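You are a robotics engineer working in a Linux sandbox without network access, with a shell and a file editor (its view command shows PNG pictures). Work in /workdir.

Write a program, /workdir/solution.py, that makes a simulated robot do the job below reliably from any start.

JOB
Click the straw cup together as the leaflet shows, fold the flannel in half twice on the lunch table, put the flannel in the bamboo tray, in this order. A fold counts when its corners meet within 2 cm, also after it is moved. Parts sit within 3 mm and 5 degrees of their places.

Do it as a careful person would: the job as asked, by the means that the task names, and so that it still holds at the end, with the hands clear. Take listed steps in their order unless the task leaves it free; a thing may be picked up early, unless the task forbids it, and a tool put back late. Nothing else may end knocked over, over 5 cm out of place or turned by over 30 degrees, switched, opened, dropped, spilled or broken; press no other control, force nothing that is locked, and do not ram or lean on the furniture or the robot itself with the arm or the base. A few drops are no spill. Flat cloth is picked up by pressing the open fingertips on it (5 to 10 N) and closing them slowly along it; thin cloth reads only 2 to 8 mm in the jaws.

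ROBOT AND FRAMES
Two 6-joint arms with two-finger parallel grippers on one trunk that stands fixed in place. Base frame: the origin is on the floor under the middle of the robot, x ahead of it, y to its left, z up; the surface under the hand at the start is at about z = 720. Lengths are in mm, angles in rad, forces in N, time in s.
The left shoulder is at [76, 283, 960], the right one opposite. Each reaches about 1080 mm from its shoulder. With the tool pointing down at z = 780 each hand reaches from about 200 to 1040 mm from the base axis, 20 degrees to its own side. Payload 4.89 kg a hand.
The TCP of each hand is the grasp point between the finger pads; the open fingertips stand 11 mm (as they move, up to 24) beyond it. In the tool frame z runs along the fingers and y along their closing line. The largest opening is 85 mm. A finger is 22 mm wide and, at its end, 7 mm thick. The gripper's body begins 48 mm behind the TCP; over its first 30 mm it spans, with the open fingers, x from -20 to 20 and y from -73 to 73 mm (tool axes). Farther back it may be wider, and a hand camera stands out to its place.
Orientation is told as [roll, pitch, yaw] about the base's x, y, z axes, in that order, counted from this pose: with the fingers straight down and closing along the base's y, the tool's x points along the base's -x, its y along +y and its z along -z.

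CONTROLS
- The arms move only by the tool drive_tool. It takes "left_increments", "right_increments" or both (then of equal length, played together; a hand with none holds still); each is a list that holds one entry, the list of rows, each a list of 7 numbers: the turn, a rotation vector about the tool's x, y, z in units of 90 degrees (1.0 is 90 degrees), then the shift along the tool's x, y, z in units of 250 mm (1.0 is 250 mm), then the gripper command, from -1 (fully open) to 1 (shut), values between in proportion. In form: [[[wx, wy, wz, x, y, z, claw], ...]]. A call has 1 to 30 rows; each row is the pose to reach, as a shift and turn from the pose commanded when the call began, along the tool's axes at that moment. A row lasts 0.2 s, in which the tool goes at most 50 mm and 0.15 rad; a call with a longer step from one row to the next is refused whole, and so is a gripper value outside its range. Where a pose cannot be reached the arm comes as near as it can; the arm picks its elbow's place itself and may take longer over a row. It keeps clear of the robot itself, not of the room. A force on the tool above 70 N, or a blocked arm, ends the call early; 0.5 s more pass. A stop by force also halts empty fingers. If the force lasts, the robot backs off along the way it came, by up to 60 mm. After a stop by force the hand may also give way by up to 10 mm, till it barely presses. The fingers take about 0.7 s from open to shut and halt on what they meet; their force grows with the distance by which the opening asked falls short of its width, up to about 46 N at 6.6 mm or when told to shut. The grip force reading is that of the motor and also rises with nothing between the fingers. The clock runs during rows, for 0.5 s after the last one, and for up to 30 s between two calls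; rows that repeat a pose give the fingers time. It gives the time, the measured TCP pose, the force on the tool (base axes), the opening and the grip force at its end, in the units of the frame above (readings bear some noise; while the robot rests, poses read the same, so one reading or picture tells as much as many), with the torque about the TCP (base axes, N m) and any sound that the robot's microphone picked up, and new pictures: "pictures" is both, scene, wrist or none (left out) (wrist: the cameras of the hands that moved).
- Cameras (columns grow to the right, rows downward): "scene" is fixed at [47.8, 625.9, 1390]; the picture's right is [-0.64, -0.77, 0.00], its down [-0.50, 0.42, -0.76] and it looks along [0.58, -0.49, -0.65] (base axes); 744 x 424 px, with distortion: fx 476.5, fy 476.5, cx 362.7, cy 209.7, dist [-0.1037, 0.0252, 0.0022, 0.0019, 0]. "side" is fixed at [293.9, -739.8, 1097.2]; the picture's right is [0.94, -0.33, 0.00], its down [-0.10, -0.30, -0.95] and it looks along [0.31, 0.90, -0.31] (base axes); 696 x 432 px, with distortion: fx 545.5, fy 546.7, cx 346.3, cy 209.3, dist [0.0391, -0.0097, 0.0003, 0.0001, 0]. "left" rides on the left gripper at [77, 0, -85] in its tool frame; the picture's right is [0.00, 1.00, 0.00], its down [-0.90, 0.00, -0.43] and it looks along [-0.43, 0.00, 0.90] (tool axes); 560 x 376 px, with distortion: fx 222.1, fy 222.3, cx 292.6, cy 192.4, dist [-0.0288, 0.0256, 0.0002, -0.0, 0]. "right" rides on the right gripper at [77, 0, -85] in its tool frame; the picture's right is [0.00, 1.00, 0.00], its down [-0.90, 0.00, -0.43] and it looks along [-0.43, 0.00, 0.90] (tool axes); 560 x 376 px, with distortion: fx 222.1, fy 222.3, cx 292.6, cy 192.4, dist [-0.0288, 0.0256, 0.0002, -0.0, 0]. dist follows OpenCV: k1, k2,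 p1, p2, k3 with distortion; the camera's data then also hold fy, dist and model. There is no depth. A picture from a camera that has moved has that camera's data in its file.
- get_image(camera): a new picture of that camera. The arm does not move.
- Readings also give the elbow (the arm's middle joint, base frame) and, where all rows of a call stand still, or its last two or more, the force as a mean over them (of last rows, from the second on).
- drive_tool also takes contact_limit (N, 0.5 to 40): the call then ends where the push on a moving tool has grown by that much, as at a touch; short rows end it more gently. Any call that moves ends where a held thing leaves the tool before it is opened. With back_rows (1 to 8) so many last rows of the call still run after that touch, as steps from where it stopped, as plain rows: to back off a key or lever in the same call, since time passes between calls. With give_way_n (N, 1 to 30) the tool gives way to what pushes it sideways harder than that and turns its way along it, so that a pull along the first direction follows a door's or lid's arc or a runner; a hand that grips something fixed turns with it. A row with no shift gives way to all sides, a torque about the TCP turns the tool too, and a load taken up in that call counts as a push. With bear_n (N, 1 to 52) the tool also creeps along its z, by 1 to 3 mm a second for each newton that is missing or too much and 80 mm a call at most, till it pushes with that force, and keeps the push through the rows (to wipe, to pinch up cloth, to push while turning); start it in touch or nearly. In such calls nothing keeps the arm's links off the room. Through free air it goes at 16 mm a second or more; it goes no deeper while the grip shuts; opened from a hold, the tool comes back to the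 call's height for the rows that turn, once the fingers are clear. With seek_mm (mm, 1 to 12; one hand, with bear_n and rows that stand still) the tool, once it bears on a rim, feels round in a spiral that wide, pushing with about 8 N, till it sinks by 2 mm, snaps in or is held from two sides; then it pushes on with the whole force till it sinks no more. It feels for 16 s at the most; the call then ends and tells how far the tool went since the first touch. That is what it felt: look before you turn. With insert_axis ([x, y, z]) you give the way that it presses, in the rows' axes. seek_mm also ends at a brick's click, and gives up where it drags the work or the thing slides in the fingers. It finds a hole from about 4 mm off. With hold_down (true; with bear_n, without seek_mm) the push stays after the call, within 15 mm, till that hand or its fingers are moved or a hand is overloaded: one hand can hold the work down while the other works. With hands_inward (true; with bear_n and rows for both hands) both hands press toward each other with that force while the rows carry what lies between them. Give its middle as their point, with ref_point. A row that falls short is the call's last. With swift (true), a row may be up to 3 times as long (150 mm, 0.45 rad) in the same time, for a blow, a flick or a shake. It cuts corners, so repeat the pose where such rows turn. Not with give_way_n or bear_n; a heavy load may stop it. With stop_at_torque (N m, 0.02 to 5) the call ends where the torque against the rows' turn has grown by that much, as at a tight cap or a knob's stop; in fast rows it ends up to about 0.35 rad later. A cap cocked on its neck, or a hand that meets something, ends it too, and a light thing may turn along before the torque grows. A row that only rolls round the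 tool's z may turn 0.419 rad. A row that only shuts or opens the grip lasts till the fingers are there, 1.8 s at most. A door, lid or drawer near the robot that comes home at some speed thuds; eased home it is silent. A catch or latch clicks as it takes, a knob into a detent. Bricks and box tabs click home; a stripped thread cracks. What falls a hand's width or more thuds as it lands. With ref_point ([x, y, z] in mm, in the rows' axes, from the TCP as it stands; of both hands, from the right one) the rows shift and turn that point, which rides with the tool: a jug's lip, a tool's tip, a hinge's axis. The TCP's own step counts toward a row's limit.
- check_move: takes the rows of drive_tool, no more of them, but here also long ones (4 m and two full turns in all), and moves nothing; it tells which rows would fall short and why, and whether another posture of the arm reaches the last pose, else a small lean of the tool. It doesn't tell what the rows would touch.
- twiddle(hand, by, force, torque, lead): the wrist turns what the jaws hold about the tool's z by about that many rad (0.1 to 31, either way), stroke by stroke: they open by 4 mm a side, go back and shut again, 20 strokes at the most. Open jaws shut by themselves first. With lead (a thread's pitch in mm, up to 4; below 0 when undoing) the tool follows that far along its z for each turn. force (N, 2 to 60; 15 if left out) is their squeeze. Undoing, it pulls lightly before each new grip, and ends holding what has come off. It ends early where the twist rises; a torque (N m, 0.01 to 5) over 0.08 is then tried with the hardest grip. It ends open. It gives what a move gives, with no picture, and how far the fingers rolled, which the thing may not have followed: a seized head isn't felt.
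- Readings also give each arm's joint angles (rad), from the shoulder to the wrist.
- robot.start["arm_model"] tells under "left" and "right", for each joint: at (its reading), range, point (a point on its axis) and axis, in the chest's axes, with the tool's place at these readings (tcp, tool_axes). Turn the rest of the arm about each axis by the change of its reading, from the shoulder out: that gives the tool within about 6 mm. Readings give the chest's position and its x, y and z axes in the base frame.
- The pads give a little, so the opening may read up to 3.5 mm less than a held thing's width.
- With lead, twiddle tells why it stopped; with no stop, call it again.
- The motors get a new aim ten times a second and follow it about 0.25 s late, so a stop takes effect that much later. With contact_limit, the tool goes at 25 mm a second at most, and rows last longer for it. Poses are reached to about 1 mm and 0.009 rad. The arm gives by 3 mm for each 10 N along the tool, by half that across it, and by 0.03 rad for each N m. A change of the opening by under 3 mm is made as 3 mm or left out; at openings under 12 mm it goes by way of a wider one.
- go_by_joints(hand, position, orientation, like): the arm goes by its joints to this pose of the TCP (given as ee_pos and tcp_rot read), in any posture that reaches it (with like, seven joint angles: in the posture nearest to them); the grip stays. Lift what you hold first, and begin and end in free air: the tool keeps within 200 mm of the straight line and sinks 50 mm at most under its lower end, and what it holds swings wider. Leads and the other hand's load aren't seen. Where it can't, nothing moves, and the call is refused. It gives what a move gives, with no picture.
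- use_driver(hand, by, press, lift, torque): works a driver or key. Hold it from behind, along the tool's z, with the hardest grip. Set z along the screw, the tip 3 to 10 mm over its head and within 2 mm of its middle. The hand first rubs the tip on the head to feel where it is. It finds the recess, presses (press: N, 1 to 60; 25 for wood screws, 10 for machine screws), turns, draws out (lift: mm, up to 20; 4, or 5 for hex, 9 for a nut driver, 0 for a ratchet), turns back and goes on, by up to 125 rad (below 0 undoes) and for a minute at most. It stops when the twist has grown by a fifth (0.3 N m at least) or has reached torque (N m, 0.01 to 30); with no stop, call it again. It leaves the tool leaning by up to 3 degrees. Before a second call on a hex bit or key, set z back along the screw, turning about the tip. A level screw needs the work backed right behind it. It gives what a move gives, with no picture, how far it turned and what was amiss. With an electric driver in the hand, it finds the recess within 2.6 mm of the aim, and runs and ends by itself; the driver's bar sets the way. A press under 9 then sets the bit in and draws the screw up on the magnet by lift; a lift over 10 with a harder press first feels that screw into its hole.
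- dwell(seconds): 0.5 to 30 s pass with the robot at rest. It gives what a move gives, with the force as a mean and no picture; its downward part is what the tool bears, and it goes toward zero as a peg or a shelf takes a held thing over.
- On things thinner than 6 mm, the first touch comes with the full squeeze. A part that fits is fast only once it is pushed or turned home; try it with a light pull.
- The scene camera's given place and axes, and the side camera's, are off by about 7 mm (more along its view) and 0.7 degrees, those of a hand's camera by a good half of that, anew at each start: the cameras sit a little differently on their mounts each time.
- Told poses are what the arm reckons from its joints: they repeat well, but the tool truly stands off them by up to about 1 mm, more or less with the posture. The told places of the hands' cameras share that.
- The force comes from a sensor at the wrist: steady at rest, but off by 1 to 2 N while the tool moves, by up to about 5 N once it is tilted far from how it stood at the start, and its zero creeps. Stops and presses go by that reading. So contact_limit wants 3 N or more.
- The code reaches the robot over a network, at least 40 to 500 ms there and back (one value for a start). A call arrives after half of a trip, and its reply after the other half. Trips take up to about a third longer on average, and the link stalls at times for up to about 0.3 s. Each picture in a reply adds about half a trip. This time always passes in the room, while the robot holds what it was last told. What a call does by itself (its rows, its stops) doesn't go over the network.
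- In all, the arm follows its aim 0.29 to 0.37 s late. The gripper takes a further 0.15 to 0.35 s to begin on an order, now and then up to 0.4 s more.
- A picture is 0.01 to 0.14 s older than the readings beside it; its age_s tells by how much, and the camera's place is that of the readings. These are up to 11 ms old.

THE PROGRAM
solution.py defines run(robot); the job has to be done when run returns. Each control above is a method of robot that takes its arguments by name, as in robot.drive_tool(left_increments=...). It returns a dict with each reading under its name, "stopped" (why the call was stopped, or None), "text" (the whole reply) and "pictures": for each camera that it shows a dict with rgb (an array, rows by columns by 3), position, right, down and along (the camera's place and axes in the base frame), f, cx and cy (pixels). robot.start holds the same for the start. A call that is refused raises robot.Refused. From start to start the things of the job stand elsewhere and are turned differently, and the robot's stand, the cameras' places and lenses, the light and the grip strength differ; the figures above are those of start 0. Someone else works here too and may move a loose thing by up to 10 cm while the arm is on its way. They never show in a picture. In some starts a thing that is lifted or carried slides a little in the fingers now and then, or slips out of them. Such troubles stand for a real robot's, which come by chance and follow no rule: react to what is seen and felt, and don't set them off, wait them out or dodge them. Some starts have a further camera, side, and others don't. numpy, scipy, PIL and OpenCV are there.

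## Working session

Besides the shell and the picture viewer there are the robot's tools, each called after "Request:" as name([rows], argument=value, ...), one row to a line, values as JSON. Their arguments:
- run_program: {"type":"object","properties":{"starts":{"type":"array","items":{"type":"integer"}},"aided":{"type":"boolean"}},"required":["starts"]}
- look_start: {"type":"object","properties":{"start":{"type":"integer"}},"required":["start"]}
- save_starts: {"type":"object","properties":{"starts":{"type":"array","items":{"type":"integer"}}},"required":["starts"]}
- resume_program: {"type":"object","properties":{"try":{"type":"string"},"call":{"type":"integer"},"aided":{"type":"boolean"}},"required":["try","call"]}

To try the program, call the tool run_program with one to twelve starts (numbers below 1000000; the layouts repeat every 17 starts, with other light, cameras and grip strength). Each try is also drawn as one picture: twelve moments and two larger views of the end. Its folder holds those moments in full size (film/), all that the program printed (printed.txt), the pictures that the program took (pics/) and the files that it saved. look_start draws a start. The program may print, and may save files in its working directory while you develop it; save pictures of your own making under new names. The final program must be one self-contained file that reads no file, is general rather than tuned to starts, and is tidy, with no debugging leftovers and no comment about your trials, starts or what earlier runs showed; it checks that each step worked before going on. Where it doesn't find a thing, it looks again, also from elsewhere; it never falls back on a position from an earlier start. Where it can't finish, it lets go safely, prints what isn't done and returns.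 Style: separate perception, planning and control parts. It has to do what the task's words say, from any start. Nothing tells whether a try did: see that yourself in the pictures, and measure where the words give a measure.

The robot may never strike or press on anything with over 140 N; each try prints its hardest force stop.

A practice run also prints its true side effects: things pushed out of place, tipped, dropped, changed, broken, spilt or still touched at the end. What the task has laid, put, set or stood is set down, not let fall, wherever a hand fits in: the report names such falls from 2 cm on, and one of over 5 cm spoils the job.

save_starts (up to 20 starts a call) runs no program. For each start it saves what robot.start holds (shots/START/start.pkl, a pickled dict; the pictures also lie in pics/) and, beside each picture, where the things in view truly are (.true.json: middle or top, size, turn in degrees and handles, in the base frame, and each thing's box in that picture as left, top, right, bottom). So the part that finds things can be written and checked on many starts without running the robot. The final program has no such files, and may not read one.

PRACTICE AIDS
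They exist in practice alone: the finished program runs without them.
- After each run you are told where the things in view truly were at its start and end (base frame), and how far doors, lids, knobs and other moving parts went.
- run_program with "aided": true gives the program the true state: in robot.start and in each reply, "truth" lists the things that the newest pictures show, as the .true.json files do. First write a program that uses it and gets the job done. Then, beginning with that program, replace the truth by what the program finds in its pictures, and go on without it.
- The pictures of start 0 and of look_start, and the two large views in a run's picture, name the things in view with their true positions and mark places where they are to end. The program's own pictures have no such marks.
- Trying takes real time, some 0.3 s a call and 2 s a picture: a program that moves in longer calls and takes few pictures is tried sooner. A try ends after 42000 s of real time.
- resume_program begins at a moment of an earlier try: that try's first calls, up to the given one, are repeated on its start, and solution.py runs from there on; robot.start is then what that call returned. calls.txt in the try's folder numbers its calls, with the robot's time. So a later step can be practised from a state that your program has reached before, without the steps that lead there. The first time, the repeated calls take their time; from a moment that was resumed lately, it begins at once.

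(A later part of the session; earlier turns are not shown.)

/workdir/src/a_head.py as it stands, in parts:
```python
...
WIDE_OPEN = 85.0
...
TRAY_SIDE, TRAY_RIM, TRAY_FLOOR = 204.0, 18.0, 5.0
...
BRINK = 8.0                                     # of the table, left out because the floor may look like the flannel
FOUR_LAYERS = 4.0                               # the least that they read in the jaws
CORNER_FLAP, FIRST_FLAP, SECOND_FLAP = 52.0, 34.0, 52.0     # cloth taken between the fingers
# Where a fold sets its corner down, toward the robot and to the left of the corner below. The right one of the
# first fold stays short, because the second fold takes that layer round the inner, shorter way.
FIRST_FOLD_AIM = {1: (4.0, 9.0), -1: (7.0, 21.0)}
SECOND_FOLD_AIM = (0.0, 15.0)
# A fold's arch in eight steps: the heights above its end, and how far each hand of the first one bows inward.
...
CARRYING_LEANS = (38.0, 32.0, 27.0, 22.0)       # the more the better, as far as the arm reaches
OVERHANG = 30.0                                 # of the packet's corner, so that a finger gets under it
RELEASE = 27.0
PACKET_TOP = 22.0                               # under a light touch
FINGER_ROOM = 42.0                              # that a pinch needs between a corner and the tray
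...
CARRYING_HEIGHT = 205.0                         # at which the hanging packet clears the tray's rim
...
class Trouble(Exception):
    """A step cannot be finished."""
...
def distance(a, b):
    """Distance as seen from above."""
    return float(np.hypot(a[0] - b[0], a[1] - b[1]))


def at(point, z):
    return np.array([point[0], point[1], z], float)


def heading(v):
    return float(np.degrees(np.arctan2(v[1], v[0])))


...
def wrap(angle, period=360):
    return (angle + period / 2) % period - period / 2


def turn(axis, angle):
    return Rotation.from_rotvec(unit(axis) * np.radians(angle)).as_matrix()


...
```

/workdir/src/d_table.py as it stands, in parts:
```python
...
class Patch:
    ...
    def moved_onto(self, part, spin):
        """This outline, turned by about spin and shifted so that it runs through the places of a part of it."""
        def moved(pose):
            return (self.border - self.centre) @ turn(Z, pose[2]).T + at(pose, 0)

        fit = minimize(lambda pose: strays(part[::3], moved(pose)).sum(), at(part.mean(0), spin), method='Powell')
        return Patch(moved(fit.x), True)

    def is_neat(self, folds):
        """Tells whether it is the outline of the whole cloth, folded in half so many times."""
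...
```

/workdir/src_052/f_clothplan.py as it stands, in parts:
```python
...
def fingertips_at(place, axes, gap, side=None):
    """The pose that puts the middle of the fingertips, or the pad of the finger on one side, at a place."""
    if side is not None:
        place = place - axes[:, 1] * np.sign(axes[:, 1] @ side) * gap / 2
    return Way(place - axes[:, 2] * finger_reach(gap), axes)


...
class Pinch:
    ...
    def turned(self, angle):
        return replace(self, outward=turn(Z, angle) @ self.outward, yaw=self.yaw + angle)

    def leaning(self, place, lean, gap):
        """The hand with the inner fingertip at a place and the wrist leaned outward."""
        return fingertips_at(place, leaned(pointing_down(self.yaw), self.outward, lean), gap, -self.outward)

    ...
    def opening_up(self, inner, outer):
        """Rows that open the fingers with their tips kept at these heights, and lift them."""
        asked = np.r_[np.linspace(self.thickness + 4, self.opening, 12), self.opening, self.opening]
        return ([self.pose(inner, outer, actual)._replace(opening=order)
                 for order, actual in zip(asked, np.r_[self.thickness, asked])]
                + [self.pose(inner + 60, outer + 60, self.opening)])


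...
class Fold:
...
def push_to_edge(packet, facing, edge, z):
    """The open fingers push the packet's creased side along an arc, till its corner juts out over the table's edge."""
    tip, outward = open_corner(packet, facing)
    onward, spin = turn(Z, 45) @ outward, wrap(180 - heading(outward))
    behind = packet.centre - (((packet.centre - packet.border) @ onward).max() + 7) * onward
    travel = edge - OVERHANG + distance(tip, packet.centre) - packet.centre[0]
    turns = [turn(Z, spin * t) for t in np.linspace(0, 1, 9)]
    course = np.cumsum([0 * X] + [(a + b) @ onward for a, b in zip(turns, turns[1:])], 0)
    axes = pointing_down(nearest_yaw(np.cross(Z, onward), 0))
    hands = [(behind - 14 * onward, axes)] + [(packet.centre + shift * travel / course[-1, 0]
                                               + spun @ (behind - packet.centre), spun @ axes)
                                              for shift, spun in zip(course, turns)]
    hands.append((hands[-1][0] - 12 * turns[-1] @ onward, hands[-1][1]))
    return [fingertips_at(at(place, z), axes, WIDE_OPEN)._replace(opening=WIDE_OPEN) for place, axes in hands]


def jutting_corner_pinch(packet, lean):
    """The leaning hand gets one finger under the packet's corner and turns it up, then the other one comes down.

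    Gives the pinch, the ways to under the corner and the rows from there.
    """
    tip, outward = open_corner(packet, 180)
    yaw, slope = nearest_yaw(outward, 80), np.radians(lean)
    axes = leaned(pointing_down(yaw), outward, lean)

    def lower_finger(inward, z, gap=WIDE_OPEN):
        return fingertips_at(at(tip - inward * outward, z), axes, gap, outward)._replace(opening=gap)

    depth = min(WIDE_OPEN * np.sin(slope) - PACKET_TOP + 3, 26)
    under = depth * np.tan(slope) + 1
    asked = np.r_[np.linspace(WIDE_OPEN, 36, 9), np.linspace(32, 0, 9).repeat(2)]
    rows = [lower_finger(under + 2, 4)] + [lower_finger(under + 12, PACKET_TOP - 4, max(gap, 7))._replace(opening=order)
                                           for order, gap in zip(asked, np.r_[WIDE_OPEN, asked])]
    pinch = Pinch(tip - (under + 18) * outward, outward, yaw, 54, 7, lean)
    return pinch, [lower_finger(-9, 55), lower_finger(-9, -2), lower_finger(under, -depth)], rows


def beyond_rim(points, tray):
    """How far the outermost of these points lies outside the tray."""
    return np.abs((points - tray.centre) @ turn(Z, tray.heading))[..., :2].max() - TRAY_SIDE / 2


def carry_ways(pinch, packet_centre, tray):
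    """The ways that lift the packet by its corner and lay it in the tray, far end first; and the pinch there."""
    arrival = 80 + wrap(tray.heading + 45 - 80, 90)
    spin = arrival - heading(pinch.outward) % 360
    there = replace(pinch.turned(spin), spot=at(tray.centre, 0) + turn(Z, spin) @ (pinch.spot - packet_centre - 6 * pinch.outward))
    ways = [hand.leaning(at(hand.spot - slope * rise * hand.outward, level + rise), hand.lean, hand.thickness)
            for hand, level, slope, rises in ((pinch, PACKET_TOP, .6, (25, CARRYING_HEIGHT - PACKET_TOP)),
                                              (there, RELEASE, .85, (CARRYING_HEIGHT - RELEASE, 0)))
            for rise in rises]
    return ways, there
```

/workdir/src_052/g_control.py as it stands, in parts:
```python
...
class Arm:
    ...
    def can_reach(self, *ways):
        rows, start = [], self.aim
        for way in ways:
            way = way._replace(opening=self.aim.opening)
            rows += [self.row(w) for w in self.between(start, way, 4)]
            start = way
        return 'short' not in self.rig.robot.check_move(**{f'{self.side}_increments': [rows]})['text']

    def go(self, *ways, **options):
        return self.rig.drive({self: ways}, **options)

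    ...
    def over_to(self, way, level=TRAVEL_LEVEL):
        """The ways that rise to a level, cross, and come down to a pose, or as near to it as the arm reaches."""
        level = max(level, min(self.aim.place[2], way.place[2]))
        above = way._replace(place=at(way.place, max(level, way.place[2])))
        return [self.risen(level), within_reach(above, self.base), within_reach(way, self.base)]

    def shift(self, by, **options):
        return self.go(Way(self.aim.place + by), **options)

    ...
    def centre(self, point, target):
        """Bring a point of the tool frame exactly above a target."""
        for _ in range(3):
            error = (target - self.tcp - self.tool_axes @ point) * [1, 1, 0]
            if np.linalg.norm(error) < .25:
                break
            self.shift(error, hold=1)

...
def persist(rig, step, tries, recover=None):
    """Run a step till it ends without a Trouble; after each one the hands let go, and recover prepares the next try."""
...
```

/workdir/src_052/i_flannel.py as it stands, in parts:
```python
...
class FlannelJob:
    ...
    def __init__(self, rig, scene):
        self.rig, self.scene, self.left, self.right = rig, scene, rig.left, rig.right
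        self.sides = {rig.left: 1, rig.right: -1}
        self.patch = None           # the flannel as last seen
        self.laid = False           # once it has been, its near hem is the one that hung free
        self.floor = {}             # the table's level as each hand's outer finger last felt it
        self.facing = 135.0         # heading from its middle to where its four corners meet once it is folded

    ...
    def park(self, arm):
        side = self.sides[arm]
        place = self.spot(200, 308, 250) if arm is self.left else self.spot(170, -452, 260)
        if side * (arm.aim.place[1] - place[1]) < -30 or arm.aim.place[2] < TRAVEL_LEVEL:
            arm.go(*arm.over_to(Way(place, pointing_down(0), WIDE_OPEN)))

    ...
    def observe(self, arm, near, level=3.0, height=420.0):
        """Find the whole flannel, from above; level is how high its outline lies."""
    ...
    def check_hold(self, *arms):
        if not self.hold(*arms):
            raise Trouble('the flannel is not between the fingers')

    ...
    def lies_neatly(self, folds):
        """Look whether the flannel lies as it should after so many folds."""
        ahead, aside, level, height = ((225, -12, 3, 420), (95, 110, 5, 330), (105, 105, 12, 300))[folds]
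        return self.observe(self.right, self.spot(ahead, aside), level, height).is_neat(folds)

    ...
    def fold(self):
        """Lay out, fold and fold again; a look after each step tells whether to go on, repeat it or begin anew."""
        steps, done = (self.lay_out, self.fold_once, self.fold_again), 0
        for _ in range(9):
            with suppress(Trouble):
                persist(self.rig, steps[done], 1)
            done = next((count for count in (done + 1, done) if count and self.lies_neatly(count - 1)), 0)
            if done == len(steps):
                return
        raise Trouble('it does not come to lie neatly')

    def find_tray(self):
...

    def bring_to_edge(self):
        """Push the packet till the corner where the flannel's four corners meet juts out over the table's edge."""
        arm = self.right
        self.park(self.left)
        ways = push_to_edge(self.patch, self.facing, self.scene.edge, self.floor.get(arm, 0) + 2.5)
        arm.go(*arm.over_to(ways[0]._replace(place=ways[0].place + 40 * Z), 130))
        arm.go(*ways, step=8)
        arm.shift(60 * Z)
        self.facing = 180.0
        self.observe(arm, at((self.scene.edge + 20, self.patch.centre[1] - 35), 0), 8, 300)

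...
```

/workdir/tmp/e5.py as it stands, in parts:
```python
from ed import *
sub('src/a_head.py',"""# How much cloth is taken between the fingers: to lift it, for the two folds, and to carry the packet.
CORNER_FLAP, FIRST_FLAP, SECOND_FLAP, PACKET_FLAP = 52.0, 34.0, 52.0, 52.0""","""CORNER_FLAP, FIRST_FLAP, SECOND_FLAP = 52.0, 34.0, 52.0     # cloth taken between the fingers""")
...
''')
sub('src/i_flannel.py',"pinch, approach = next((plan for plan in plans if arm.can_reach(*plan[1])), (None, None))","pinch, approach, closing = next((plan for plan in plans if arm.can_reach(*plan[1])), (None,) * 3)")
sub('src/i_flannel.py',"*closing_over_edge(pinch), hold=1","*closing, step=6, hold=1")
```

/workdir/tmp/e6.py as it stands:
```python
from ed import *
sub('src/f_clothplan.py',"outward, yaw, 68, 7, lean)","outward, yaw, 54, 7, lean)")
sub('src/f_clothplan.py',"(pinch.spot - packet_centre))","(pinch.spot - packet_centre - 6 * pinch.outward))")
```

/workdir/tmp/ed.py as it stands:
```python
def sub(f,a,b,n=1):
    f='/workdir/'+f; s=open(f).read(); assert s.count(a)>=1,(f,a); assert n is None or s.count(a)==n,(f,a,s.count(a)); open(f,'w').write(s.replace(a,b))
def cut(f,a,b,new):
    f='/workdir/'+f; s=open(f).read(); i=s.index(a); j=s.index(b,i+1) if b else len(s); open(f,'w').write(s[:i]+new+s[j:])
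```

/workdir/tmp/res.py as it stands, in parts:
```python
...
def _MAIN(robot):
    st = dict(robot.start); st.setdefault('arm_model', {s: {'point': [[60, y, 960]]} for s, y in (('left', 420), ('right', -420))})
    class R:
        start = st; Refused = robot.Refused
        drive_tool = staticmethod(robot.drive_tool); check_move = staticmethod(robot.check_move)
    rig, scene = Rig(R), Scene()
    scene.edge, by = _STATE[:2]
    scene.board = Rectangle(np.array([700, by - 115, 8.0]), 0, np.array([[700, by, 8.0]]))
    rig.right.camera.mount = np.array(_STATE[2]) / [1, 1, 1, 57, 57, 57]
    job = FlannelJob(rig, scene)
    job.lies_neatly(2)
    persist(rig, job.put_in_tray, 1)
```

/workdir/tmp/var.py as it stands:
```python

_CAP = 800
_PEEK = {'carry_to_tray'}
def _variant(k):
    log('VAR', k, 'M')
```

```bash
cd /workdir/tmp && python3 - <<'E'
from ed import *
cut('src/f_clothplan.py',"def carry_ways(",None,'''def carry_ways(pinch, packet_centre, tray):
    """The ways that lift the packet by its corner and lay it in the tray, far end first; and the pinch there."""
    def holding(hand, place):
        return hand.leaning(place, hand.lean, hand.thickness)

    spin = 80 + wrap(tray.heading + 45 - 80, 90) - heading(pinch.outward) % 360
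    there = pinch.turned(spin)
    there.spot = at(tray.centre, 0) + turn(Z, spin) @ (pinch.spot - packet_centre) - 6 * there.outward
    first, last = (at(hand.spot - inward * hand.outward, CARRYING_HEIGHT) for hand, inward in ((pinch, 110), (there, 151)))
    return ([holding(pinch, at(pinch.spot - 15 * pinch.outward, PACKET_TOP + 25))]
            + [holding(pinch.turned(spin * t), first + t * (last - first)) for t in np.linspace(0, 1, TURN_STEPS)]
            + [holding(there, at(there.spot, RELEASE))]), there


''')
sub('src/a_head.py',"RELEASE = 27.0\n","RELEASE = 27.0                                  # height at which the fingers let the packet's corner go\nTURN_STEPS = 9\n")
sub('src/a_head.py',"FOUR_LAYERS = 4.0                               # the least that they read in the jaws\n","")
sub('src/a_head.py',"{1: (4.0, 9.0), -1","{1: (2.5, 10.0), -1")
sub('src/a_head.py',"SECOND_FOLD_AIM = (0.0, 15.0)","SECOND_FOLD_AIM = (-5.0, 17.0)")
sub('src/f_clothplan.py',"[lower_finger(-9, 55), lower_finger(-9, -2), lower_finger(under, -depth)]","[lower_finger(-15, 55), lower_finger(-15, -12), lower_finger(under, -depth)]")
sub('src/f_clothplan.py',"    return [fingertips_at(at(place, z), axes, WIDE_OPEN)._replace(opening=WIDE_OPEN) for place, axes in hands]","    return [fingertips_at(at(place, z), axes, WIDE_OPEN)._replace(opening=WIDE_OPEN) for place, axes in hands], spin")
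cut('src/i_flannel.py',"    def bring_to_edge(",None,'''    def look_at_packet(self, arm, near, spin=0.0):
        """Find the packet; where it juts out over the table's edge, its outline from before fills in the rest."""
        known, seen = self.patch, self.observe(arm, near, 12, 300)
        on_table = seen.border[:, 0] > self.scene.edge + BRINK + 3
        if seen.is_neat(2) and not on_table.all():
            self.patch = known.moved_onto(seen.border[on_table], spin)
        return self.patch

    def bring_to_edge(self):
        """Push the packet till the corner where the flannel's four corners meet juts out over the table's edge."""
        arm, edge = self.right, self.scene.edge
        self.park(self.left)
        for _ in range(3):
            if self.patch.border[:, 0].min() < edge - OVERHANG + 8:
                return
            ways, spin = push_to_edge(self.patch, self.facing, edge, self.floor.get(arm, 0) + 2.5)
            arm.go(*arm.over_to(ways[0]._replace(place=ways[0].place + 40 * Z), 130))
            arm.go(*ways, step=8)
            arm.shift(60 * Z)
            self.facing = 180.0
            if not self.look_at_packet(arm, at((edge + 60, self.patch.centre[1] - 30), 0), spin).is_neat(2):
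                raise Trouble('the flannel has come apart')
        raise Trouble("the flannel does not come to the table's edge")

    def carry_to_tray(self):
        """Take the packet by all four corners, so that they cannot shift, and lay it in the tray; gives the tray."""
        arm = self.left
        self.bring_to_edge()
        tray = self.find_tray()
        plans = (jutting_corner_pinch(self.patch, lean) for lean in CARRYING_LEANS)
        pinch, approach, closing = next((plan for plan in plans if arm.can_reach(*plan[1])), (None,) * 3)
        if not pinch:
            raise Trouble('the left hand does not reach the flannel')
        arm.go(*arm.over_to(approach[0], 130))
        arm.go(*approach[1:], step=10)
        arm.go(*closing, step=6, hold=1)
        self.check_hold(arm)
        ways, there = carry_ways(pinch, self.patch.centre, tray)
        arm.go(*ways, step=20)
        self.check_hold(arm)
        arm.go(*there.opening_up(RELEASE, TRAY_FLOOR + 6), step=20)
        return self.find_tray()

    def recover_packet(self):
        """After a failed carry: a packet that has not stayed as it lay is folded anew, unless it is on the tray."""
        tray, before = self.find_tray(), self.patch.centre
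        packet = self.look_at_packet(self.left, before)
        if beyond_rim(packet.centre, tray) < 0:
            raise Trouble('the flannel has fallen onto the tray')
        if not packet.is_neat(2) or distance(packet.centre, before) > 25:
            self.fold()

    def put_in_tray(self):
        tray = persist(self.rig, self.carry_to_tray, 3, self.recover_packet)
        packet = self.observe(self.left, tray.centre, 12, 300)
        if beyond_rim(packet.border, tray) > 15:
            raise Trouble('the flannel does not lie within the rim')
        if not packet.is_neat(2):
            raise Trouble('the flannel has come apart on the way')


''')
sub('src/i_flannel.py',"""            if done == len(steps):
                return
""","""            if done == len(steps):
                self.facing = 135.0
                return
""")
sub('src/i_flannel.py',"        self.facing = 135.0         # heading from","        self.facing = None          # heading from")
sub('tmp/res.py',"    job.lies_neatly(2)\n","    job.lies_neatly(2); job.facing = 135.0\n")
open('var.py','w').write('''

_CAP = 800
_PEEK = {'carry_to_tray'}
def _variant(k):
    global TURN_STEPS
    TURN_STEPS = (9, 2, 25)[k % 3]
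    log('VAR', k, TURN_STEPS)
''')
E
cd /workdir && cat tmp/nocup.py && python3 tmp/build.py dbg && python3 tmp/mock.py 3 | tail -5; python3 tmp/build.py dbg nocup var peek cm
```

```text
_HOLD = [[649,-45],[673,-20],[623,-55],[764,-62],[733,-114],[703,-32],[713,-18],[690,-163],[749,29],[707,-201],[752,-77],[714,-121],[682,9],[603,-72],[623,-136],[709,-54]]
def _layout():
    c = _truth('holder')['centre'][:2]; d = [distance(c, h) for h in _HOLD]
    return int(np.argmin(d)) if min(d) < 5 else 16
class _Cap(BaseException): pass
_play3 = Rig._play
def _play4(s, *a, **k):
    if s.readings['time_s'] > _CAP: log('!! CAP'); raise _Cap()
    return _play3(s, *a, **k)
Rig._play = _play4
_CAP = 480
def _MAIN(robot):
    if not _T:
        globals()['_CAP'] = 1e9; return _run(robot)
    CupJob.assemble = lambda s: None
    _variant(_layout())
    try: _run(robot)
    except _Cap: pass
2185 lines
Not done: put the flannel in the tray (the flannel has fallen onto the tray).
3 time 586 calls 222 pics 58 {'holder': [545.0, -478.0, 7.0], 'mouthpiece': [545.0, -478.0, 120.0], 'cover': [545.0, -478.0, 90.0]}
2249 lines
```

Request:
run_program(starts=[413,414,416,417,418,419,420,421,422,425,427,432], aided=true)

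```text
start 413: the program ran to its end; ended at 343 s after 107 calls; force stops 0; side effects: none; picture: runs/053_start413/film.png
truly, at the start (base frame, mm): two-handled cup holder middle [703.0, -32.0, 756.0], turned 85.0 degrees; white cup liner middle [746.0, -168.0, 773.0], turned -94.0 degrees; purple name band middle [736.0, -263.0, 735.0], turned -94.0 degrees; blue straw middle [739.0, -341.0, 790.0], turned -94.0 degrees; yellow cup lid middle [656.0, -165.0, 742.0], turned -94.0 degrees; pink mouthpiece middle [645.0, -249.0, 743.0], turned -94.0 degrees; green straw cover middle [645.0, -319.0, 762.0], turned -94.0 degrees; flannel middle [696.0, 194.0, 739.0], its own corners [[600.0, 207.0, 723.0], [682.0, 133.0, 723.0], [871.0, 224.0, 723.0], [663.0, 288.0, 757.0]], 36% lying open; lunch table top [850.0, 100.0, 720.0], turned 180.0 degrees; cloth tray top [705.0, 381.0, 725.0], turned -86.0 degrees; cup parts board middle [696.0, -243.0, 742.0], turned -94.0 degrees; bamboo tray middle [705.0, 381.0, 729.0], turned -86.0 degrees
truly, at the end (base frame, mm): two-handled cup holder middle [548.0, -422.0, 756.0], turned 90.0 degrees; white cup liner middle [746.0, -168.0, 773.0], turned -94.0 degrees; purple name band middle [736.0, -263.0, 735.0], turned -94.0 degrees; blue straw middle [739.0, -341.0, 790.0], turned -94.0 degrees; yellow cup lid middle [656.0, -165.0, 742.0], turned -94.0 degrees; pink mouthpiece middle [645.0, -249.0, 743.0], turned -94.0 degrees; green straw cover middle [645.0, -319.0, 762.0], turned -94.0 degrees; flannel middle [699.0, 384.0, 740.0], its own corners [[765.0, 454.0, 728.0], [755.0, 463.0, 746.0], [762.0, 453.0, 741.0], [763.0, 455.0, 735.0]], 26% lying open; lunch table top [850.0, 100.0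, 720.0], turned 180.0 degrees; cloth tray top [705.0, 381.0, 725.0], turned -86.0 degrees; bamboo tray middle [705.0, 381.0, 729.0], turned -86.0 degrees; cup parts board middle [696.0, -243.0, 742.0], turned -94.0 degrees; straw cup leaflet middle [1005.0, 68.0, 853.0], turned -102.0 degrees

start 414: the program ran to its end; ended at 404 s after 107 calls; force stops 0; side effects: none; picture: runs/053_start414/film.png
truly, at the start (base frame, mm): two-handled cup holder middle [713.0, -18.0, 756.0], turned 83.0 degrees; white cup liner middle [745.0, -168.0, 773.0], turned -84.0 degrees; purple name band middle [751.0, -263.0, 735.0], turned -84.0 degrees; blue straw middle [767.0, -339.0, 790.0], turned -84.0 degrees; yellow cup lid middle [656.0, -179.0, 742.0], turned -84.0 degrees; pink mouthpiece middle [577.0, -191.0, 728.0], turned -60.0 degrees; green straw cover middle [671.0, -334.0, 762.0], turned -84.0 degrees; flannel middle [695.0, 195.0, 738.0], its own corners [[599.0, 207.0, 723.0], [682.0, 133.0, 723.0], [871.0, 226.0, 723.0], [665.0, 300.0, 724.0]], 37% lying open; lunch table top [850.0, 100.0, 720.0], turned 180.0 degrees; cloth tray top [651.0, 406.0, 725.0], turned -83.0 degrees; cup parts board middle [708.0, -250.0, 742.0], turned -84.0 degrees; bamboo tray middle [651.0, 406.0, 729.0], turned -83.0 degrees
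truly, at the end (base frame, mm): two-handled cup holder middle [547.0, -434.0, 756.0], turned 90.0 degrees; white cup liner middle [745.0, -168.0, 773.0], turned -84.0 degrees; purple name band middle [751.0, -263.0, 735.0], turned -84.0 degrees; blue straw middle [767.0, -339.0, 790.0], turned -84.0 degrees; yellow cup lid middle [656.0, -179.0, 742.0], turned -84.0 degrees; pink mouthpiece middle [577.0, -191.0, 728.0], turned -60.0 degrees; green straw cover middle [671.0, -334.0, 762.0], turned -84.0 degrees; flannel middle [635.0, 409.0, 741.0], its own corners [[687.0, 488.0, 728.0], [685.0, 494.0, 747.0], [685.0, 486.0, 740.0], [683.0, 488.0, 734.0]], 26% lying open; lunch table top [850.0, 100.0, 720.0], turned 180.0 degrees; cloth tray top [651.0, 406.0, 725.0], turned -83.0 degrees; bamboo tray middle [651.0, 406.0, 729.0], turned -83.0 degrees; cup parts board middle [708.0, -250.0, 742.0], turned -84.0 degrees; straw cup leaflet middle [1029.0, 120.0, 853.0], turned -104.0 degrees

start 416: the program ran to its end; ended at 355 s after 108 calls; force stops 0; side effects: none; picture: runs/053_start416/film.png
truly, at the start (base frame, mm): two-handled cup holder middle [749.0, 29.0, 756.0], turned -30.0 degrees; white cup liner middle [738.0, -119.0, 773.0], turned -91.0 degrees; purple name band middle [734.0, -215.0, 735.0], turned -91.0 degrees; blue straw middle [742.0, -292.0, 790.0], turned -91.0 degrees; yellow cup lid middle [648.0, -121.0, 742.0], turned -91.0 degrees; pink mouthpiece middle [642.0, -206.0, 743.0], turned -91.0 degrees; green straw cover middle [647.0, -276.0, 762.0], turned -91.0 degrees; flannel middle [696.0, 244.0, 739.0], its own corners [[599.0, 256.0, 723.0], [682.0, 183.0, 723.0], [871.0, 275.0, 723.0],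 [661.0, 351.0, 725.0]], 38% lying open; lunch table top [850.0, 150.0, 720.0], turned 180.0 degrees; cloth tray top [711.0, 452.0, 725.0], turned -101.0 degrees; cup parts board middle [693.0, -196.0, 742.0], turned -91.0 degrees; bamboo tray middle [711.0, 452.0, 729.0], turned -101.0 degrees
truly, at the end (base frame, mm): two-handled cup holder middle [547.0, -374.0, 756.0], turned -90.0 degrees; white cup liner middle [738.0, -119.0, 773.0], turned -91.0 degrees; purple name band middle [734.0, -215.0, 735.0], turned -91.0 degrees; blue straw middle [742.0, -292.0, 790.0], turned -91.0 degrees; yellow cup lid middle [648.0, -121.0, 742.0], turned -91.0 degrees; pink mouthpiece middle [642.0, -206.0, 743.0], turned -91.0 degrees; green straw cover middle [647.0, -276.0, 762.0], turned -91.0 degrees; flannel middle [710.0, 451.0, 739.0], its own corners [[660.0, 534.0, 728.0], [654.0, 530.0, 746.0], [665.0, 535.0, 739.0], [657.0, 533.0, 734.0]], 27% lying open; lunch table top [850.0, 150.0, 720.0], turned 180.0 degrees; cloth tray top [711.0, 452.0, 725.0], turned -101.0 degrees; bamboo tray middle [711.0, 452.0, 729.0], turned -101.0 degrees; cup parts board middle [693.0, -196.0, 742.0], turned -91.0 degrees; straw cup leaflet middle [1020.0, 261.0, 853.0], turned -108.0 degrees

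start 417: the program ran to its end; ended at 356 s after 108 calls; force stops 0; side effects: none; picture: runs/053_start417/film.png
truly, at the start (base frame, mm): two-handled cup holder middle [707.0, -201.0, 756.0], turned -3.0 degrees; white cup liner middle [687.0, -318.0, 773.0], turned -92.0 degrees; purple name band middle [681.0, -414.0, 735.0], turned -92.0 degrees; blue straw middle [686.0, -491.0, 790.0], turned -92.0 degrees; yellow cup lid middle [597.0, -318.0, 742.0], turned -92.0 degrees; pink mouthpiece middle [589.0, -403.0, 743.0], turned -92.0 degrees; green straw cover middle [592.0, -473.0, 762.0], turned -92.0 degrees; flannel middle [645.0, 45.0, 738.0], its own corners [[549.0, 57.0, 723.0], [632.0, -17.0, 723.0], [821.0, 76.0, 723.0], [611.0, 151.0, 725.0]], 38% lying open; lunch table top [800.0, -50.0, 720.0], turned 180.0 degrees; cloth tray top [546.0, 285.0, 725.0], turned -93.0 degrees; cup parts board middle [639.0, -394.0, 742.0], turned -92.0 degrees; bamboo tray middle [546.0, 285.0, 729.0], turned -93.0 degrees
truly, at the end (base frame, mm): two-handled cup holder middle [496.0, -574.0, 756.0], turned -90.0 degrees; white cup liner middle [687.0, -318.0, 773.0], turned -92.0 degrees; purple name band middle [681.0, -414.0, 735.0], turned -92.0 degrees; blue straw middle [686.0, -491.0, 790.0], turned -92.0 degrees; yellow cup lid middle [597.0, -318.0, 742.0], turned -92.0 degrees; pink mouthpiece middle [589.0, -403.0, 743.0], turned -92.0 degrees; green straw cover middle [592.0, -473.0, 762.0], turned -92.0 degrees; flannel middle [538.0, 288.0, 739.0], its own corners [[601.0, 353.0, 728.0], [611.0, 363.0, 748.0], [613.0, 359.0, 733.0], [597.0, 359.0, 731.0]], 26% lying open; lunch table top [800.0, -50.0, 720.0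], turned 180.0 degrees; cloth tray top [546.0, 285.0, 725.0], turned -93.0 degrees; bamboo tray middle [546.0, 285.0, 729.0], turned -93.0 degrees; cup parts board middle [639.0, -394.0, 742.0], turned -92.0 degrees

start 418: the program ran to its end; ended at 390 s after 110 calls; force stops 0; side effects: none; picture: runs/053_start418/film.png
truly, at the start (base frame, mm): two-handled cup holder middle [752.0, -77.0, 756.0], turned -5.0 degrees; white cup liner middle [800.0, -220.0, 769.0], turned 107.0 degrees; purple name band middle [737.0, -313.0, 735.0], turned -90.0 degrees; blue straw middle [745.0, -390.0, 790.0], turned -90.0 degrees; yellow cup lid middle [650.0, -220.0, 742.0], turned -90.0 degrees; pink mouthpiece middle [645.0, -305.0, 743.0], turned -90.0 degrees; green straw cover middle [650.0, -375.0, 762.0], turned -90.0 degrees; flannel middle [695.0, 145.0, 739.0], its own corners [[599.0, 156.0, 723.0], [682.0, 83.0, 723.0], [870.0, 173.0, 723.0], [658.0, 243.0, 744.0]], 37% lying open; lunch table top [850.0, 50.0, 720.0], turned 180.0 degrees; cloth tray top [637.0, 355.0, 725.0], turned -103.0 degrees; bamboo tray middle [637.0, 355.0, 729.0], turned -103.0 degrees; cup parts board middle [695.0, -295.0, 742.0], turned -90.0 degrees
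truly, at the end (base frame, mm): two-handled cup holder middle [546.0, -470.0, 756.0], turned -90.0 degrees; white cup liner middle [800.0, -220.0, 769.0], turned 107.0 degrees; purple name band middle [737.0, -313.0, 735.0], turned -90.0 degrees; blue straw middle [745.0, -390.0, 790.0], turned -90.0 degrees; yellow cup lid middle [650.0, -220.0, 742.0], turned -90.0 degrees; pink mouthpiece middle [645.0, -305.0, 743.0], turned -90.0 degrees; green straw cover middle [650.0, -375.0, 762.0], turned -90.0 degrees; flannel middle [639.0, 347.0, 739.0], its own corners [[588.0, 423.0, 728.0], [590.0, 432.0, 749.0], [593.0, 438.0, 732.0], [585.0, 424.0, 734.0]], 27% lying open; lunch table top [850.0, 50.0, 720.0], turned 180.0 degrees; cloth tray top [637.0, 355.0, 725.0], turned -103.0 degrees; bamboo tray middle [637.0, 355.0, 729.0], turned -103.0 degrees; cup parts board middle [695.0, -295.0, 742.0], turned -90.0 degrees; straw cup leaflet middle [1033.0, 112.0, 853.0], turned -80.0 degrees

start 419: the program ran to its end; ended at 354 s after 107 calls; force stops 0; side effects: none; picture: runs/053_start419/film.png
truly, at the start (base frame, mm): two-handled cup holder middle [714.0, -121.0, 756.0], turned 93.0 degrees; white cup liner middle [740.0, -267.0, 773.0], turned -90.0 degrees; purple name band middle [737.0, -363.0, 735.0], turned -90.0 degrees; blue straw middle [745.0, -440.0, 790.0], turned -90.0 degrees; yellow cup lid middle [650.0, -270.0, 742.0], turned -90.0 degrees; pink mouthpiece middle [645.0, -355.0, 743.0], turned -90.0 degrees; green straw cover middle [650.0, -425.0, 762.0], turned -90.0 degrees; flannel middle [695.0, 95.0, 738.0], its own corners [[599.0, 107.0, 723.0], [682.0, 33.0, 723.0], [871.0, 126.0, 723.0],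 [661.0, 201.0, 725.0]], 38% lying open; lunch table top [850.0, 0.0, 720.0], turned 180.0 degrees; cloth tray top [718.0, 350.0, 725.0], turned -112.0 degrees; cup parts board middle [695.0, -345.0, 742.0], turned -90.0 degrees; bamboo tray middle [718.0, 350.0, 729.0], turned -112.0 degrees
truly, at the end (base frame, mm): two-handled cup holder middle [546.0, -520.0, 756.0], turned 90.0 degrees; white cup liner middle [740.0, -267.0, 773.0], turned -90.0 degrees; purple name band middle [737.0, -363.0, 735.0], turned -90.0 degrees; blue straw middle [745.0, -440.0, 790.0], turned -90.0 degrees; yellow cup lid middle [650.0, -270.0, 742.0], turned -90.0 degrees; pink mouthpiece middle [645.0, -355.0, 743.0], turned -90.0 degrees; green straw cover middle [650.0, -425.0, 762.0], turned -90.0 degrees; flannel middle [719.0, 332.0, 738.0], its own corners [[676.0, 415.0, 728.0], [667.0, 418.0, 748.0], [681.0, 430.0, 737.0], [670.0, 411.0, 733.0]], 28% lying open; lunch table top [850.0, 0.0, 720.0], turned 180.0 degrees; cloth tray top [718.0, 350.0, 725.0], turned -112.0 degrees; bamboo tray middle [718.0, 350.0, 729.0], turned -112.0 degrees; cup parts board middle [695.0, -345.0, 742.0], turned -90.0 degrees; straw cup leaflet middle [1015.0, -1.0, 853.0], turned -80.0 degrees

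start 420: the program ran to its end; ended at 485 s after 138 calls; force stops 0; side effects: none; picture: runs/053_start420/film.png
truly, at the start (base frame, mm): two-handled cup holder middle [682.0, 9.0, 756.0], turned -168.0 degrees; white cup liner middle [690.0, -117.0, 773.0], turned -90.0 degrees; purple name band middle [687.0, -213.0, 735.0], turned -90.0 degrees; blue straw middle [695.0, -290.0, 790.0], turned -90.0 degrees; yellow cup lid middle [600.0, -120.0, 742.0], turned -90.0 degrees; pink mouthpiece middle [595.0, -205.0, 743.0], turned -90.0 degrees; green straw cover middle [600.0, -275.0, 762.0], turned -90.0 degrees; flannel middle [645.0, 245.0, 740.0], its own corners [[550.0, 258.0, 723.0], [632.0, 183.0, 723.0], [820.0, 278.0, 723.0], [613.0, 352.0, 741.0]], 37% lying open; lunch table top [800.0, 150.0, 720.0], turned 180.0 degrees; cloth tray top [576.0, 444.0, 725.0], turned -111.0 degrees; cup parts board middle [645.0, -195.0, 742.0], turned -90.0 degrees; bamboo tray middle [576.0, 444.0, 729.0], turned -111.0 degrees
truly, at the end (base frame, mm): two-handled cup holder middle [499.0, -368.0, 756.0], turned -90.0 degrees; white cup liner middle [690.0, -117.0, 773.0], turned -90.0 degrees; purple name band middle [687.0, -213.0, 735.0], turned -90.0 degrees; blue straw middle [695.0, -290.0, 790.0], turned -90.0 degrees; yellow cup lid middle [600.0, -120.0, 742.0], turned -90.0 degrees; pink mouthpiece middle [595.0, -205.0, 743.0], turned -90.0 degrees; green straw cover middle [600.0, -275.0, 762.0], turned -90.0 degrees; flannel middle [579.0, 446.0, 739.0], its own corners [[541.0, 532.0, 728.0], [535.0, 527.0, 755.0], [541.0, 537.0, 742.0], [539.0, 537.0, 736.0]], 27% lying open; lunch table top [800.0, 150.0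, 720.0], turned 180.0 degrees; cloth tray top [576.0, 444.0, 725.0], turned -111.0 degrees; bamboo tray middle [576.0, 444.0, 729.0], turned -111.0 degrees; cup parts board middle [645.0, -195.0, 742.0], turned -90.0 degrees; straw cup leaflet middle [982.0, 232.0, 853.0], turned -81.0 degrees

start 421: the program ran to its end; ended at 363 s after 107 calls; force stops 0; side effects: none; picture: runs/053_start421/film.png
truly, at the start (base frame, mm): two-handled cup holder middle [603.0, -72.0, 756.0], turned 84.0 degrees; white cup liner middle [640.0, -217.0, 773.0], turned -90.0 degrees; purple name band middle [637.0, -313.0, 735.0], turned -90.0 degrees; blue straw middle [645.0, -390.0, 790.0], turned -90.0 degrees; yellow cup lid middle [550.0, -220.0, 742.0], turned -90.0 degrees; pink mouthpiece middle [545.0, -305.0, 743.0], turned -90.0 degrees; green straw cover middle [550.0, -375.0, 762.0], turned -90.0 degrees; flannel middle [595.0, 145.0, 738.0], its own corners [[499.0, 157.0, 723.0], [582.0, 83.0, 723.0], [771.0, 176.0, 723.0], [561.0, 251.0, 725.0]], 38% lying open; lunch table top [750.0, 50.0, 720.0], turned 180.0 degrees; cloth tray top [535.0, 386.0, 725.0], turned -96.0 degrees; cup parts board middle [595.0, -295.0, 742.0], turned -90.0 degrees; bamboo tray middle [535.0, 386.0, 729.0], turned -96.0 degrees
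truly, at the end (base frame, mm): two-handled cup holder middle [448.0, -470.0, 756.0], turned 89.0 degrees; white cup liner middle [640.0, -217.0, 773.0], turned -90.0 degrees; purple name band middle [637.0, -313.0, 735.0], turned -90.0 degrees; blue straw middle [645.0, -390.0, 790.0], turned -90.0 degrees; yellow cup lid middle [550.0, -220.0, 742.0], turned -90.0 degrees; pink mouthpiece middle [545.0, -305.0, 743.0], turned -90.0 degrees; green straw cover middle [550.0, -375.0, 762.0], turned -90.0 degrees; flannel middle [527.0, 390.0, 741.0], its own corners [[599.0, 447.0, 728.0], [601.0, 460.0, 747.0], [597.0, 448.0, 739.0], [594.0, 452.0, 734.0]], 26% lying open; lunch table top [750.0, 50.0, 720.0], turned 180.0 degrees; cloth tray top [535.0, 386.0, 725.0], turned -96.0 degrees; bamboo tray middle [535.0, 386.0, 729.0], turned -96.0 degrees; cup parts board middle [595.0, -295.0, 742.0], turned -90.0 degrees

start 422: the program ran to its end; ended at 400 s after 109 calls; force stops 0; side effects: none; picture: runs/053_start422/film.png
truly, at the start (base frame, mm): two-handled cup holder middle [623.0, -137.0, 756.0], turned 17.0 degrees; white cup liner middle [640.0, -267.0, 773.0], turned -90.0 degrees; purple name band middle [637.0, -363.0, 735.0], turned -90.0 degrees; blue straw middle [645.0, -440.0, 790.0], turned -90.0 degrees; yellow cup lid middle [550.0, -270.0, 742.0], turned -90.0 degrees; pink mouthpiece middle [699.0, -269.0, 728.0], turned -23.0 degrees; green straw cover middle [550.0, -425.0, 762.0], turned -90.0 degrees; flannel middle [596.0, 94.0, 739.0], its own corners [[500.0, 107.0, 723.0], [582.0, 33.0, 723.0], [770.0, 128.0, 723.0], [566.0, 199.0, 724.0]], 36% lying open; lunch table top [750.0, 0.0, 720.0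], turned 180.0 degrees; cloth tray top [584.0, 306.0, 725.0], turned -105.0 degrees; cup parts board middle [595.0, -345.0, 742.0], turned -90.0 degrees; bamboo tray middle [584.0, 306.0, 729.0], turned -105.0 degrees; straw cup leaflet middle [914.0, 86.0, 853.0], turned -83.0 degrees
truly, at the end (base frame, mm): two-handled cup holder middle [448.0, -521.0, 756.0], turned 90.0 degrees; white cup liner middle [640.0, -267.0, 773.0], turned -90.0 degrees; purple name band middle [637.0, -363.0, 735.0], turned -90.0 degrees; blue straw middle [645.0, -440.0, 790.0], turned -90.0 degrees; yellow cup lid middle [550.0, -270.0, 742.0], turned -90.0 degrees; pink mouthpiece middle [699.0, -269.0, 728.0], turned -23.0 degrees; green straw cover middle [550.0, -425.0, 762.0], turned -90.0 degrees; flannel middle [588.0, 295.0, 739.0], its own corners [[534.0, 372.0, 728.0], [525.0, 373.0, 748.0], [537.0, 383.0, 730.0], [530.0, 370.0, 733.0]], 28% lying open; lunch table top [750.0, 0.0, 720.0], turned 180.0 degrees; cloth tray top [584.0, 306.0, 725.0], turned -105.0 degrees; bamboo tray middle [584.0, 306.0, 729.0], turned -105.0 degrees; cup parts board middle [595.0, -345.0, 742.0], turned -90.0 degrees; straw cup leaflet middle [914.0, 86.0, 853.0], turned -83.0 degrees

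start 425: the program ran to its end; ended at 349 s after 113 calls; force stops 0; side effects: none; picture: runs/053_start425/film.png
truly, at the start (base frame, mm): two-handled cup holder middle [649.0, -45.0, 756.0], turned -11.0 degrees; white cup liner middle [646.0, -169.0, 773.0], turned -93.0 degrees; purple name band middle [639.0, -264.0, 735.0], turned -93.0 degrees; blue straw middle [644.0, -342.0, 790.0], turned -93.0 degrees; yellow cup lid middle [556.0, -168.0, 742.0], turned -93.0 degrees; pink mouthpiece middle [548.0, -252.0, 743.0], turned -93.0 degrees; green straw cover middle [549.0, -322.0, 762.0], turned -93.0 degrees; flannel middle [595.0, 195.0, 738.0], its own corners [[499.0, 207.0, 723.0], [582.0, 133.0, 723.0], [771.0, 226.0, 723.0], [561.0, 301.0, 725.0]], 38% lying open; lunch table top [750.0, 100.0, 720.0], turned 180.0 degrees; cloth tray top [519.0, 421.0, 725.0], turned -70.0 degrees; cup parts board middle [598.0, -245.0, 742.0], turned -93.0 degrees; straw cup leaflet middle [914.0, 163.0, 853.0], turned -75.0 degrees; bamboo tray middle [519.0, 421.0, 729.0], turned -70.0 degrees
truly, at the end (base frame, mm): two-handled cup holder middle [446.0, -425.0, 756.0], turned -90.0 degrees; white cup liner middle [646.0, -169.0, 773.0], turned -93.0 degrees; purple name band middle [639.0, -264.0, 735.0], turned -93.0 degrees; blue straw middle [644.0, -342.0, 790.0], turned -93.0 degrees; yellow cup lid middle [556.0, -168.0, 742.0], turned -93.0 degrees; pink mouthpiece middle [548.0, -252.0, 743.0], turned -93.0 degrees; green straw cover middle [549.0, -322.0, 762.0], turned -93.0 degrees; flannel middle [517.0, 407.0, 741.0], its own corners [[558.0, 493.0, 728.0], [557.0, 501.0, 748.0], [545.0, 500.0, 738.0], [555.0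, 491.0, 734.0]], 26% lying open; lunch table top [750.0, 100.0, 720.0], turned 180.0 degrees; cloth tray top [519.0, 421.0, 725.0], turned -70.0 degrees; bamboo tray middle [519.0, 421.0, 729.0], turned -70.0 degrees; cup parts board middle [598.0, -245.0, 742.0], turned -93.0 degrees; straw cup leaflet middle [914.0, 163.0, 853.0], turned -75.0 degrees

start 427: the program ran to its end; ended at 371 s after 113 calls; force stops 0; side effects: none; picture: runs/053_start427/film.png
truly, at the start (base frame, mm): two-handled cup holder middle [623.0, -55.0, 756.0], turned -2.0 degrees; white cup liner middle [590.0, -217.0, 773.0], turned -90.0 degrees; purple name band middle [587.0, -313.0, 735.0], turned -90.0 degrees; blue straw middle [595.0, -390.0, 790.0], turned -90.0 degrees; yellow cup lid middle [500.0, -220.0, 742.0], turned -90.0 degrees; pink mouthpiece middle [495.0, -305.0, 743.0], turned -90.0 degrees; green straw cover middle [500.0, -375.0, 762.0], turned -90.0 degrees; flannel middle [545.0, 143.0, 740.0], its own corners [[450.0, 157.0, 723.0], [532.0, 83.0, 723.0], [719.0, 176.0, 723.0], [507.0, 241.0, 757.0]], 35% lying open; lunch table top [700.0, 50.0, 720.0], turned 180.0 degrees; cloth tray top [563.0, 322.0, 725.0], turned -93.0 degrees; bamboo tray middle [563.0, 322.0, 729.0], turned -93.0 degrees; cup parts board middle [545.0, -295.0, 742.0], turned -90.0 degrees; straw cup leaflet middle [868.0, 147.0, 853.0], turned -104.0 degrees
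truly, at the end (base frame, mm): two-handled cup holder middle [399.0, -472.0, 756.0], turned -90.0 degrees; white cup liner middle [590.0, -217.0, 773.0], turned -90.0 degrees; purple name band middle [587.0, -313.0, 735.0], turned -90.0 degrees; blue straw middle [595.0, -390.0, 790.0], turned -90.0 degrees; yellow cup lid middle [500.0, -220.0, 742.0], turned -90.0 degrees; pink mouthpiece middle [495.0, -305.0, 743.0], turned -90.0 degrees; green straw cover middle [500.0, -375.0, 762.0], turned -90.0 degrees; flannel middle [555.0, 320.0, 740.0], its own corners [[623.0, 385.0, 728.0], [611.0, 390.0, 760.0], [620.0, 391.0, 741.0], [625.0, 388.0, 737.0]], 26% lying open; lunch table top [700.0, 50.0, 720.0], turned 180.0 degrees; cloth tray top [563.0, 322.0, 725.0], turned -93.0 degrees; bamboo tray middle [563.0, 322.0, 729.0], turned -93.0 degrees; cup parts board middle [545.0, -295.0, 742.0], turned -90.0 degrees; straw cup leaflet middle [868.0, 147.0, 853.0], turned -104.0 degrees

start 432: the program ran to its end; ended at 376 s after 109 calls; force stops 0; side effects: none; picture: runs/053_start432/film.png
truly, at the start (base frame, mm): two-handled cup holder middle [690.0, -163.0, 756.0], turned 174.0 degrees; white cup liner middle [690.0, -317.0, 773.0], turned -90.0 degrees; purple name band middle [731.0, -418.0, 734.0], turned -90.0 degrees; blue straw middle [695.0, -490.0, 790.0], turned -90.0 degrees; yellow cup lid middle [600.0, -320.0, 742.0], turned -90.0 degrees; pink mouthpiece middle [755.0, -325.0, 728.0], turned -67.0 degrees; green straw cover middle [600.0, -475.0, 762.0], turned -90.0 degrees; flannel middle [646.0, 39.0, 741.0], its own corners [[523.0, 43.0, 729.0], [632.0, -13.0, 723.0], [795.0, 11.0, 724.0], [627.0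, 156.0, 728.0]], 34% lying open; lunch table top [800.0, -50.0, 720.0], turned -180.0 degrees; cloth tray top [647.0, 211.0, 725.0], turned -78.0 degrees; cup parts board middle [645.0, -395.0, 742.0], turned -90.0 degrees; bamboo tray middle [647.0, 211.0, 729.0], turned -78.0 degrees
truly, at the end (base frame, mm): two-handled cup holder middle [497.0, -570.0, 756.0], turned 90.0 degrees; white cup liner middle [693.0, -328.0, 773.0], turned -86.0 degrees; purple name band middle [731.0, -418.0, 734.0], turned -90.0 degrees; blue straw middle [695.0, -490.0, 790.0], turned -90.0 degrees; yellow cup lid middle [600.0, -320.0, 742.0], turned -90.0 degrees; pink mouthpiece middle [755.0, -325.0, 728.0], turned -67.0 degrees; green straw cover middle [600.0, -475.0, 762.0], turned -90.0 degrees; flannel middle [636.0, 208.0, 740.0], its own corners [[675.0, 287.0, 728.0], [681.0, 292.0, 753.0], [693.0, 296.0, 731.0], [677.0, 292.0, 733.0]], 27% lying open; lunch table top [800.0, -50.0, 720.0], turned -180.0 degrees; cloth tray top [647.0, 211.0, 725.0], turned -78.0 degrees; bamboo tray middle [647.0, 211.0, 729.0], turned -78.0 degrees; cup parts board middle [645.0, -395.0, 742.0], turned -90.0 degrees; straw cup leaflet middle [975.0, -120.0, 853.0], turned -103.0 degrees
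```

```bash
cd /workdir; cp -r src src_053; python3 tmp/pk5.py 053 | grep -v peek | awk 'NR%4!=3'; grep -h "VAR" runs/053_*/log.txt | tr '\n' ';'; grep -H "!!\|REACH" runs/053_*/log.txt | cut -c1-220; cat runs/053_*/printed.txt
```

```text
413
  seen g           z   0 y   0 l   B -256  482    3 |   -2   -1   11 |   -7    3   15 |   -5    0   28 | c  -98    3 max  7
  seen g85.2/0.1   z 206 y  -0 l8  B   57  -49    8 |   -0   -2    7 |   -3   -2   13 |    1  -13   18 | c  -96   -7 max  13
414
  seen g           z   0 y   0 l   B -241  507    3 |   -4   -4    6 |   -6    1   12 |   -3    4   29 | c  -97    9 max  8
  seen g85.2/0.0   z 204 y   0 l8  B   58  -59    8 |   -2   -3    6 |   -3   -1   12 |    4   -5   19 | c  -95   -3 max  8
416
  seen g           z   0 y   0 l   B -205  537    3 |   -1   -1    6 |   -4    4   12 |   -6   -1   29 | c -100    5 max  6
  seen g85.2/0.1   z 205 y   0 l8  B  129  -52    8 |    1   -3    6 |   -2    5   11 |   -0   -7   18 | c  -97   -2 max  12
417
  seen g           z   0 y   0 l   B -319  322    3 |    3   -4    5 |   12    6    9 |    6    7   30 | c  -89    7 max  13
  seen g85.1/0.0   z 206 y  -0 l8  B   43  -48    8 |    1   -7    3 |   13    4    5 |   14    0   20 | c  -91    1 max  16
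418
  seen g           z   0 y   0 l   B -259  437    3 |    3    0    8 |    9   14    7 |    0   16   25 | c  -94   11 max  17
  seen g85.2/0.1   z 205 y  -0 l8  B  116  -66    8 |    2   -2    6 |   10   12    4 |    7    6   21 | c  -91    6 max  16
419
  seen g           z   0 y   0 l   B -314  427    3 |   -0   -5    5 |    7    7   10 |   -2   -4   27 | c  -94    4 max  14
  seen g84.7/0.1   z 205 y  -0 l8  B  114  -57    8 |   -1   -7    5 |   11   11    9 |    7   -7   20 | c  -93   -1 max  22
420
  seen g           z   0 y   0 l   B -186  485    3 |    1    2   14 |   -1    5   18 |   -5    2   30 | c  -97    5 max  6
  seen g85.2/0.1   z 206 y  -0 l8  B  119  -59    8 |    5    0    8 |    5    2   14 |   -2   -8   27 | c  -94    0 max  12
421
  seen g           z   0 y   0 l   B -190  401    3 |   -2   -2    6 |   -3    6   11 |    0    8   30 | c  -95   11 max  11
  seen g85.1/0.1   z 205 y   0 l8  B   44  -42    8 |   -0   -7    6 |   -1   -2   11 |   10   -8   19 | c  -92   -5 max  13
422
  seen g           z   0 y   0 l   B -262  356    3 |    0   -4    5 |    7    6    5 |   -1   -2   27 | c  -93    5 max  12
  seen g85.3/0.0   z 204 y   0 l8  B  122  -51    8 |    1   -4    5 |    7    9    2 |    6   -7   20 | c  -94    0 max  16
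425
  seen g           z   0 y   0 l   B -183  435    3 |   -5   -3    6 |   -3   -9   10 |   -6    4   30 | c  -97    3 max  14
  seen g85.3/0.0   z 205 y   0 l8  B   60  -52    8 |   -3   -2    6 |    1  -15   10 |    7   -4   20 | c  -95   -1 max  15
427
  seen g           z   0 y   0 l   B -165  367    3 |    3    3   13 |   -4    1   16 |   -5    2   31 | c  -96    6 max  8
  seen g84.8/0.0   z 204 y  -0 l8  B   49  -43    8 |    4   -1    9 |    2   -6   13 |   -5  -12   32 | c  -94   -3 max  14
432
  seen g           z   0 y   0 l   B -323  333    3 |    2    2    5 |   14   13    3 |   -4   12   31 | c  -89   12 max  19
  seen g85.3/0.0   z 205 y   0 l8  B   50  -61    8 |    5   -1    5 |   16   12    3 |    7    3   25 | c  -88    2 max  20
VAR 5 25;VAR 6 9;VAR 8 25;VAR 9 9;VAR 10 2;VAR 11 25;VAR 12 9;VAR 13 2;VAR 14 25;VAR 0 9;VAR 2 25;VAR 7 2;runs/053_start420/log.txt:!! move_holder: the right hand does not reach
```

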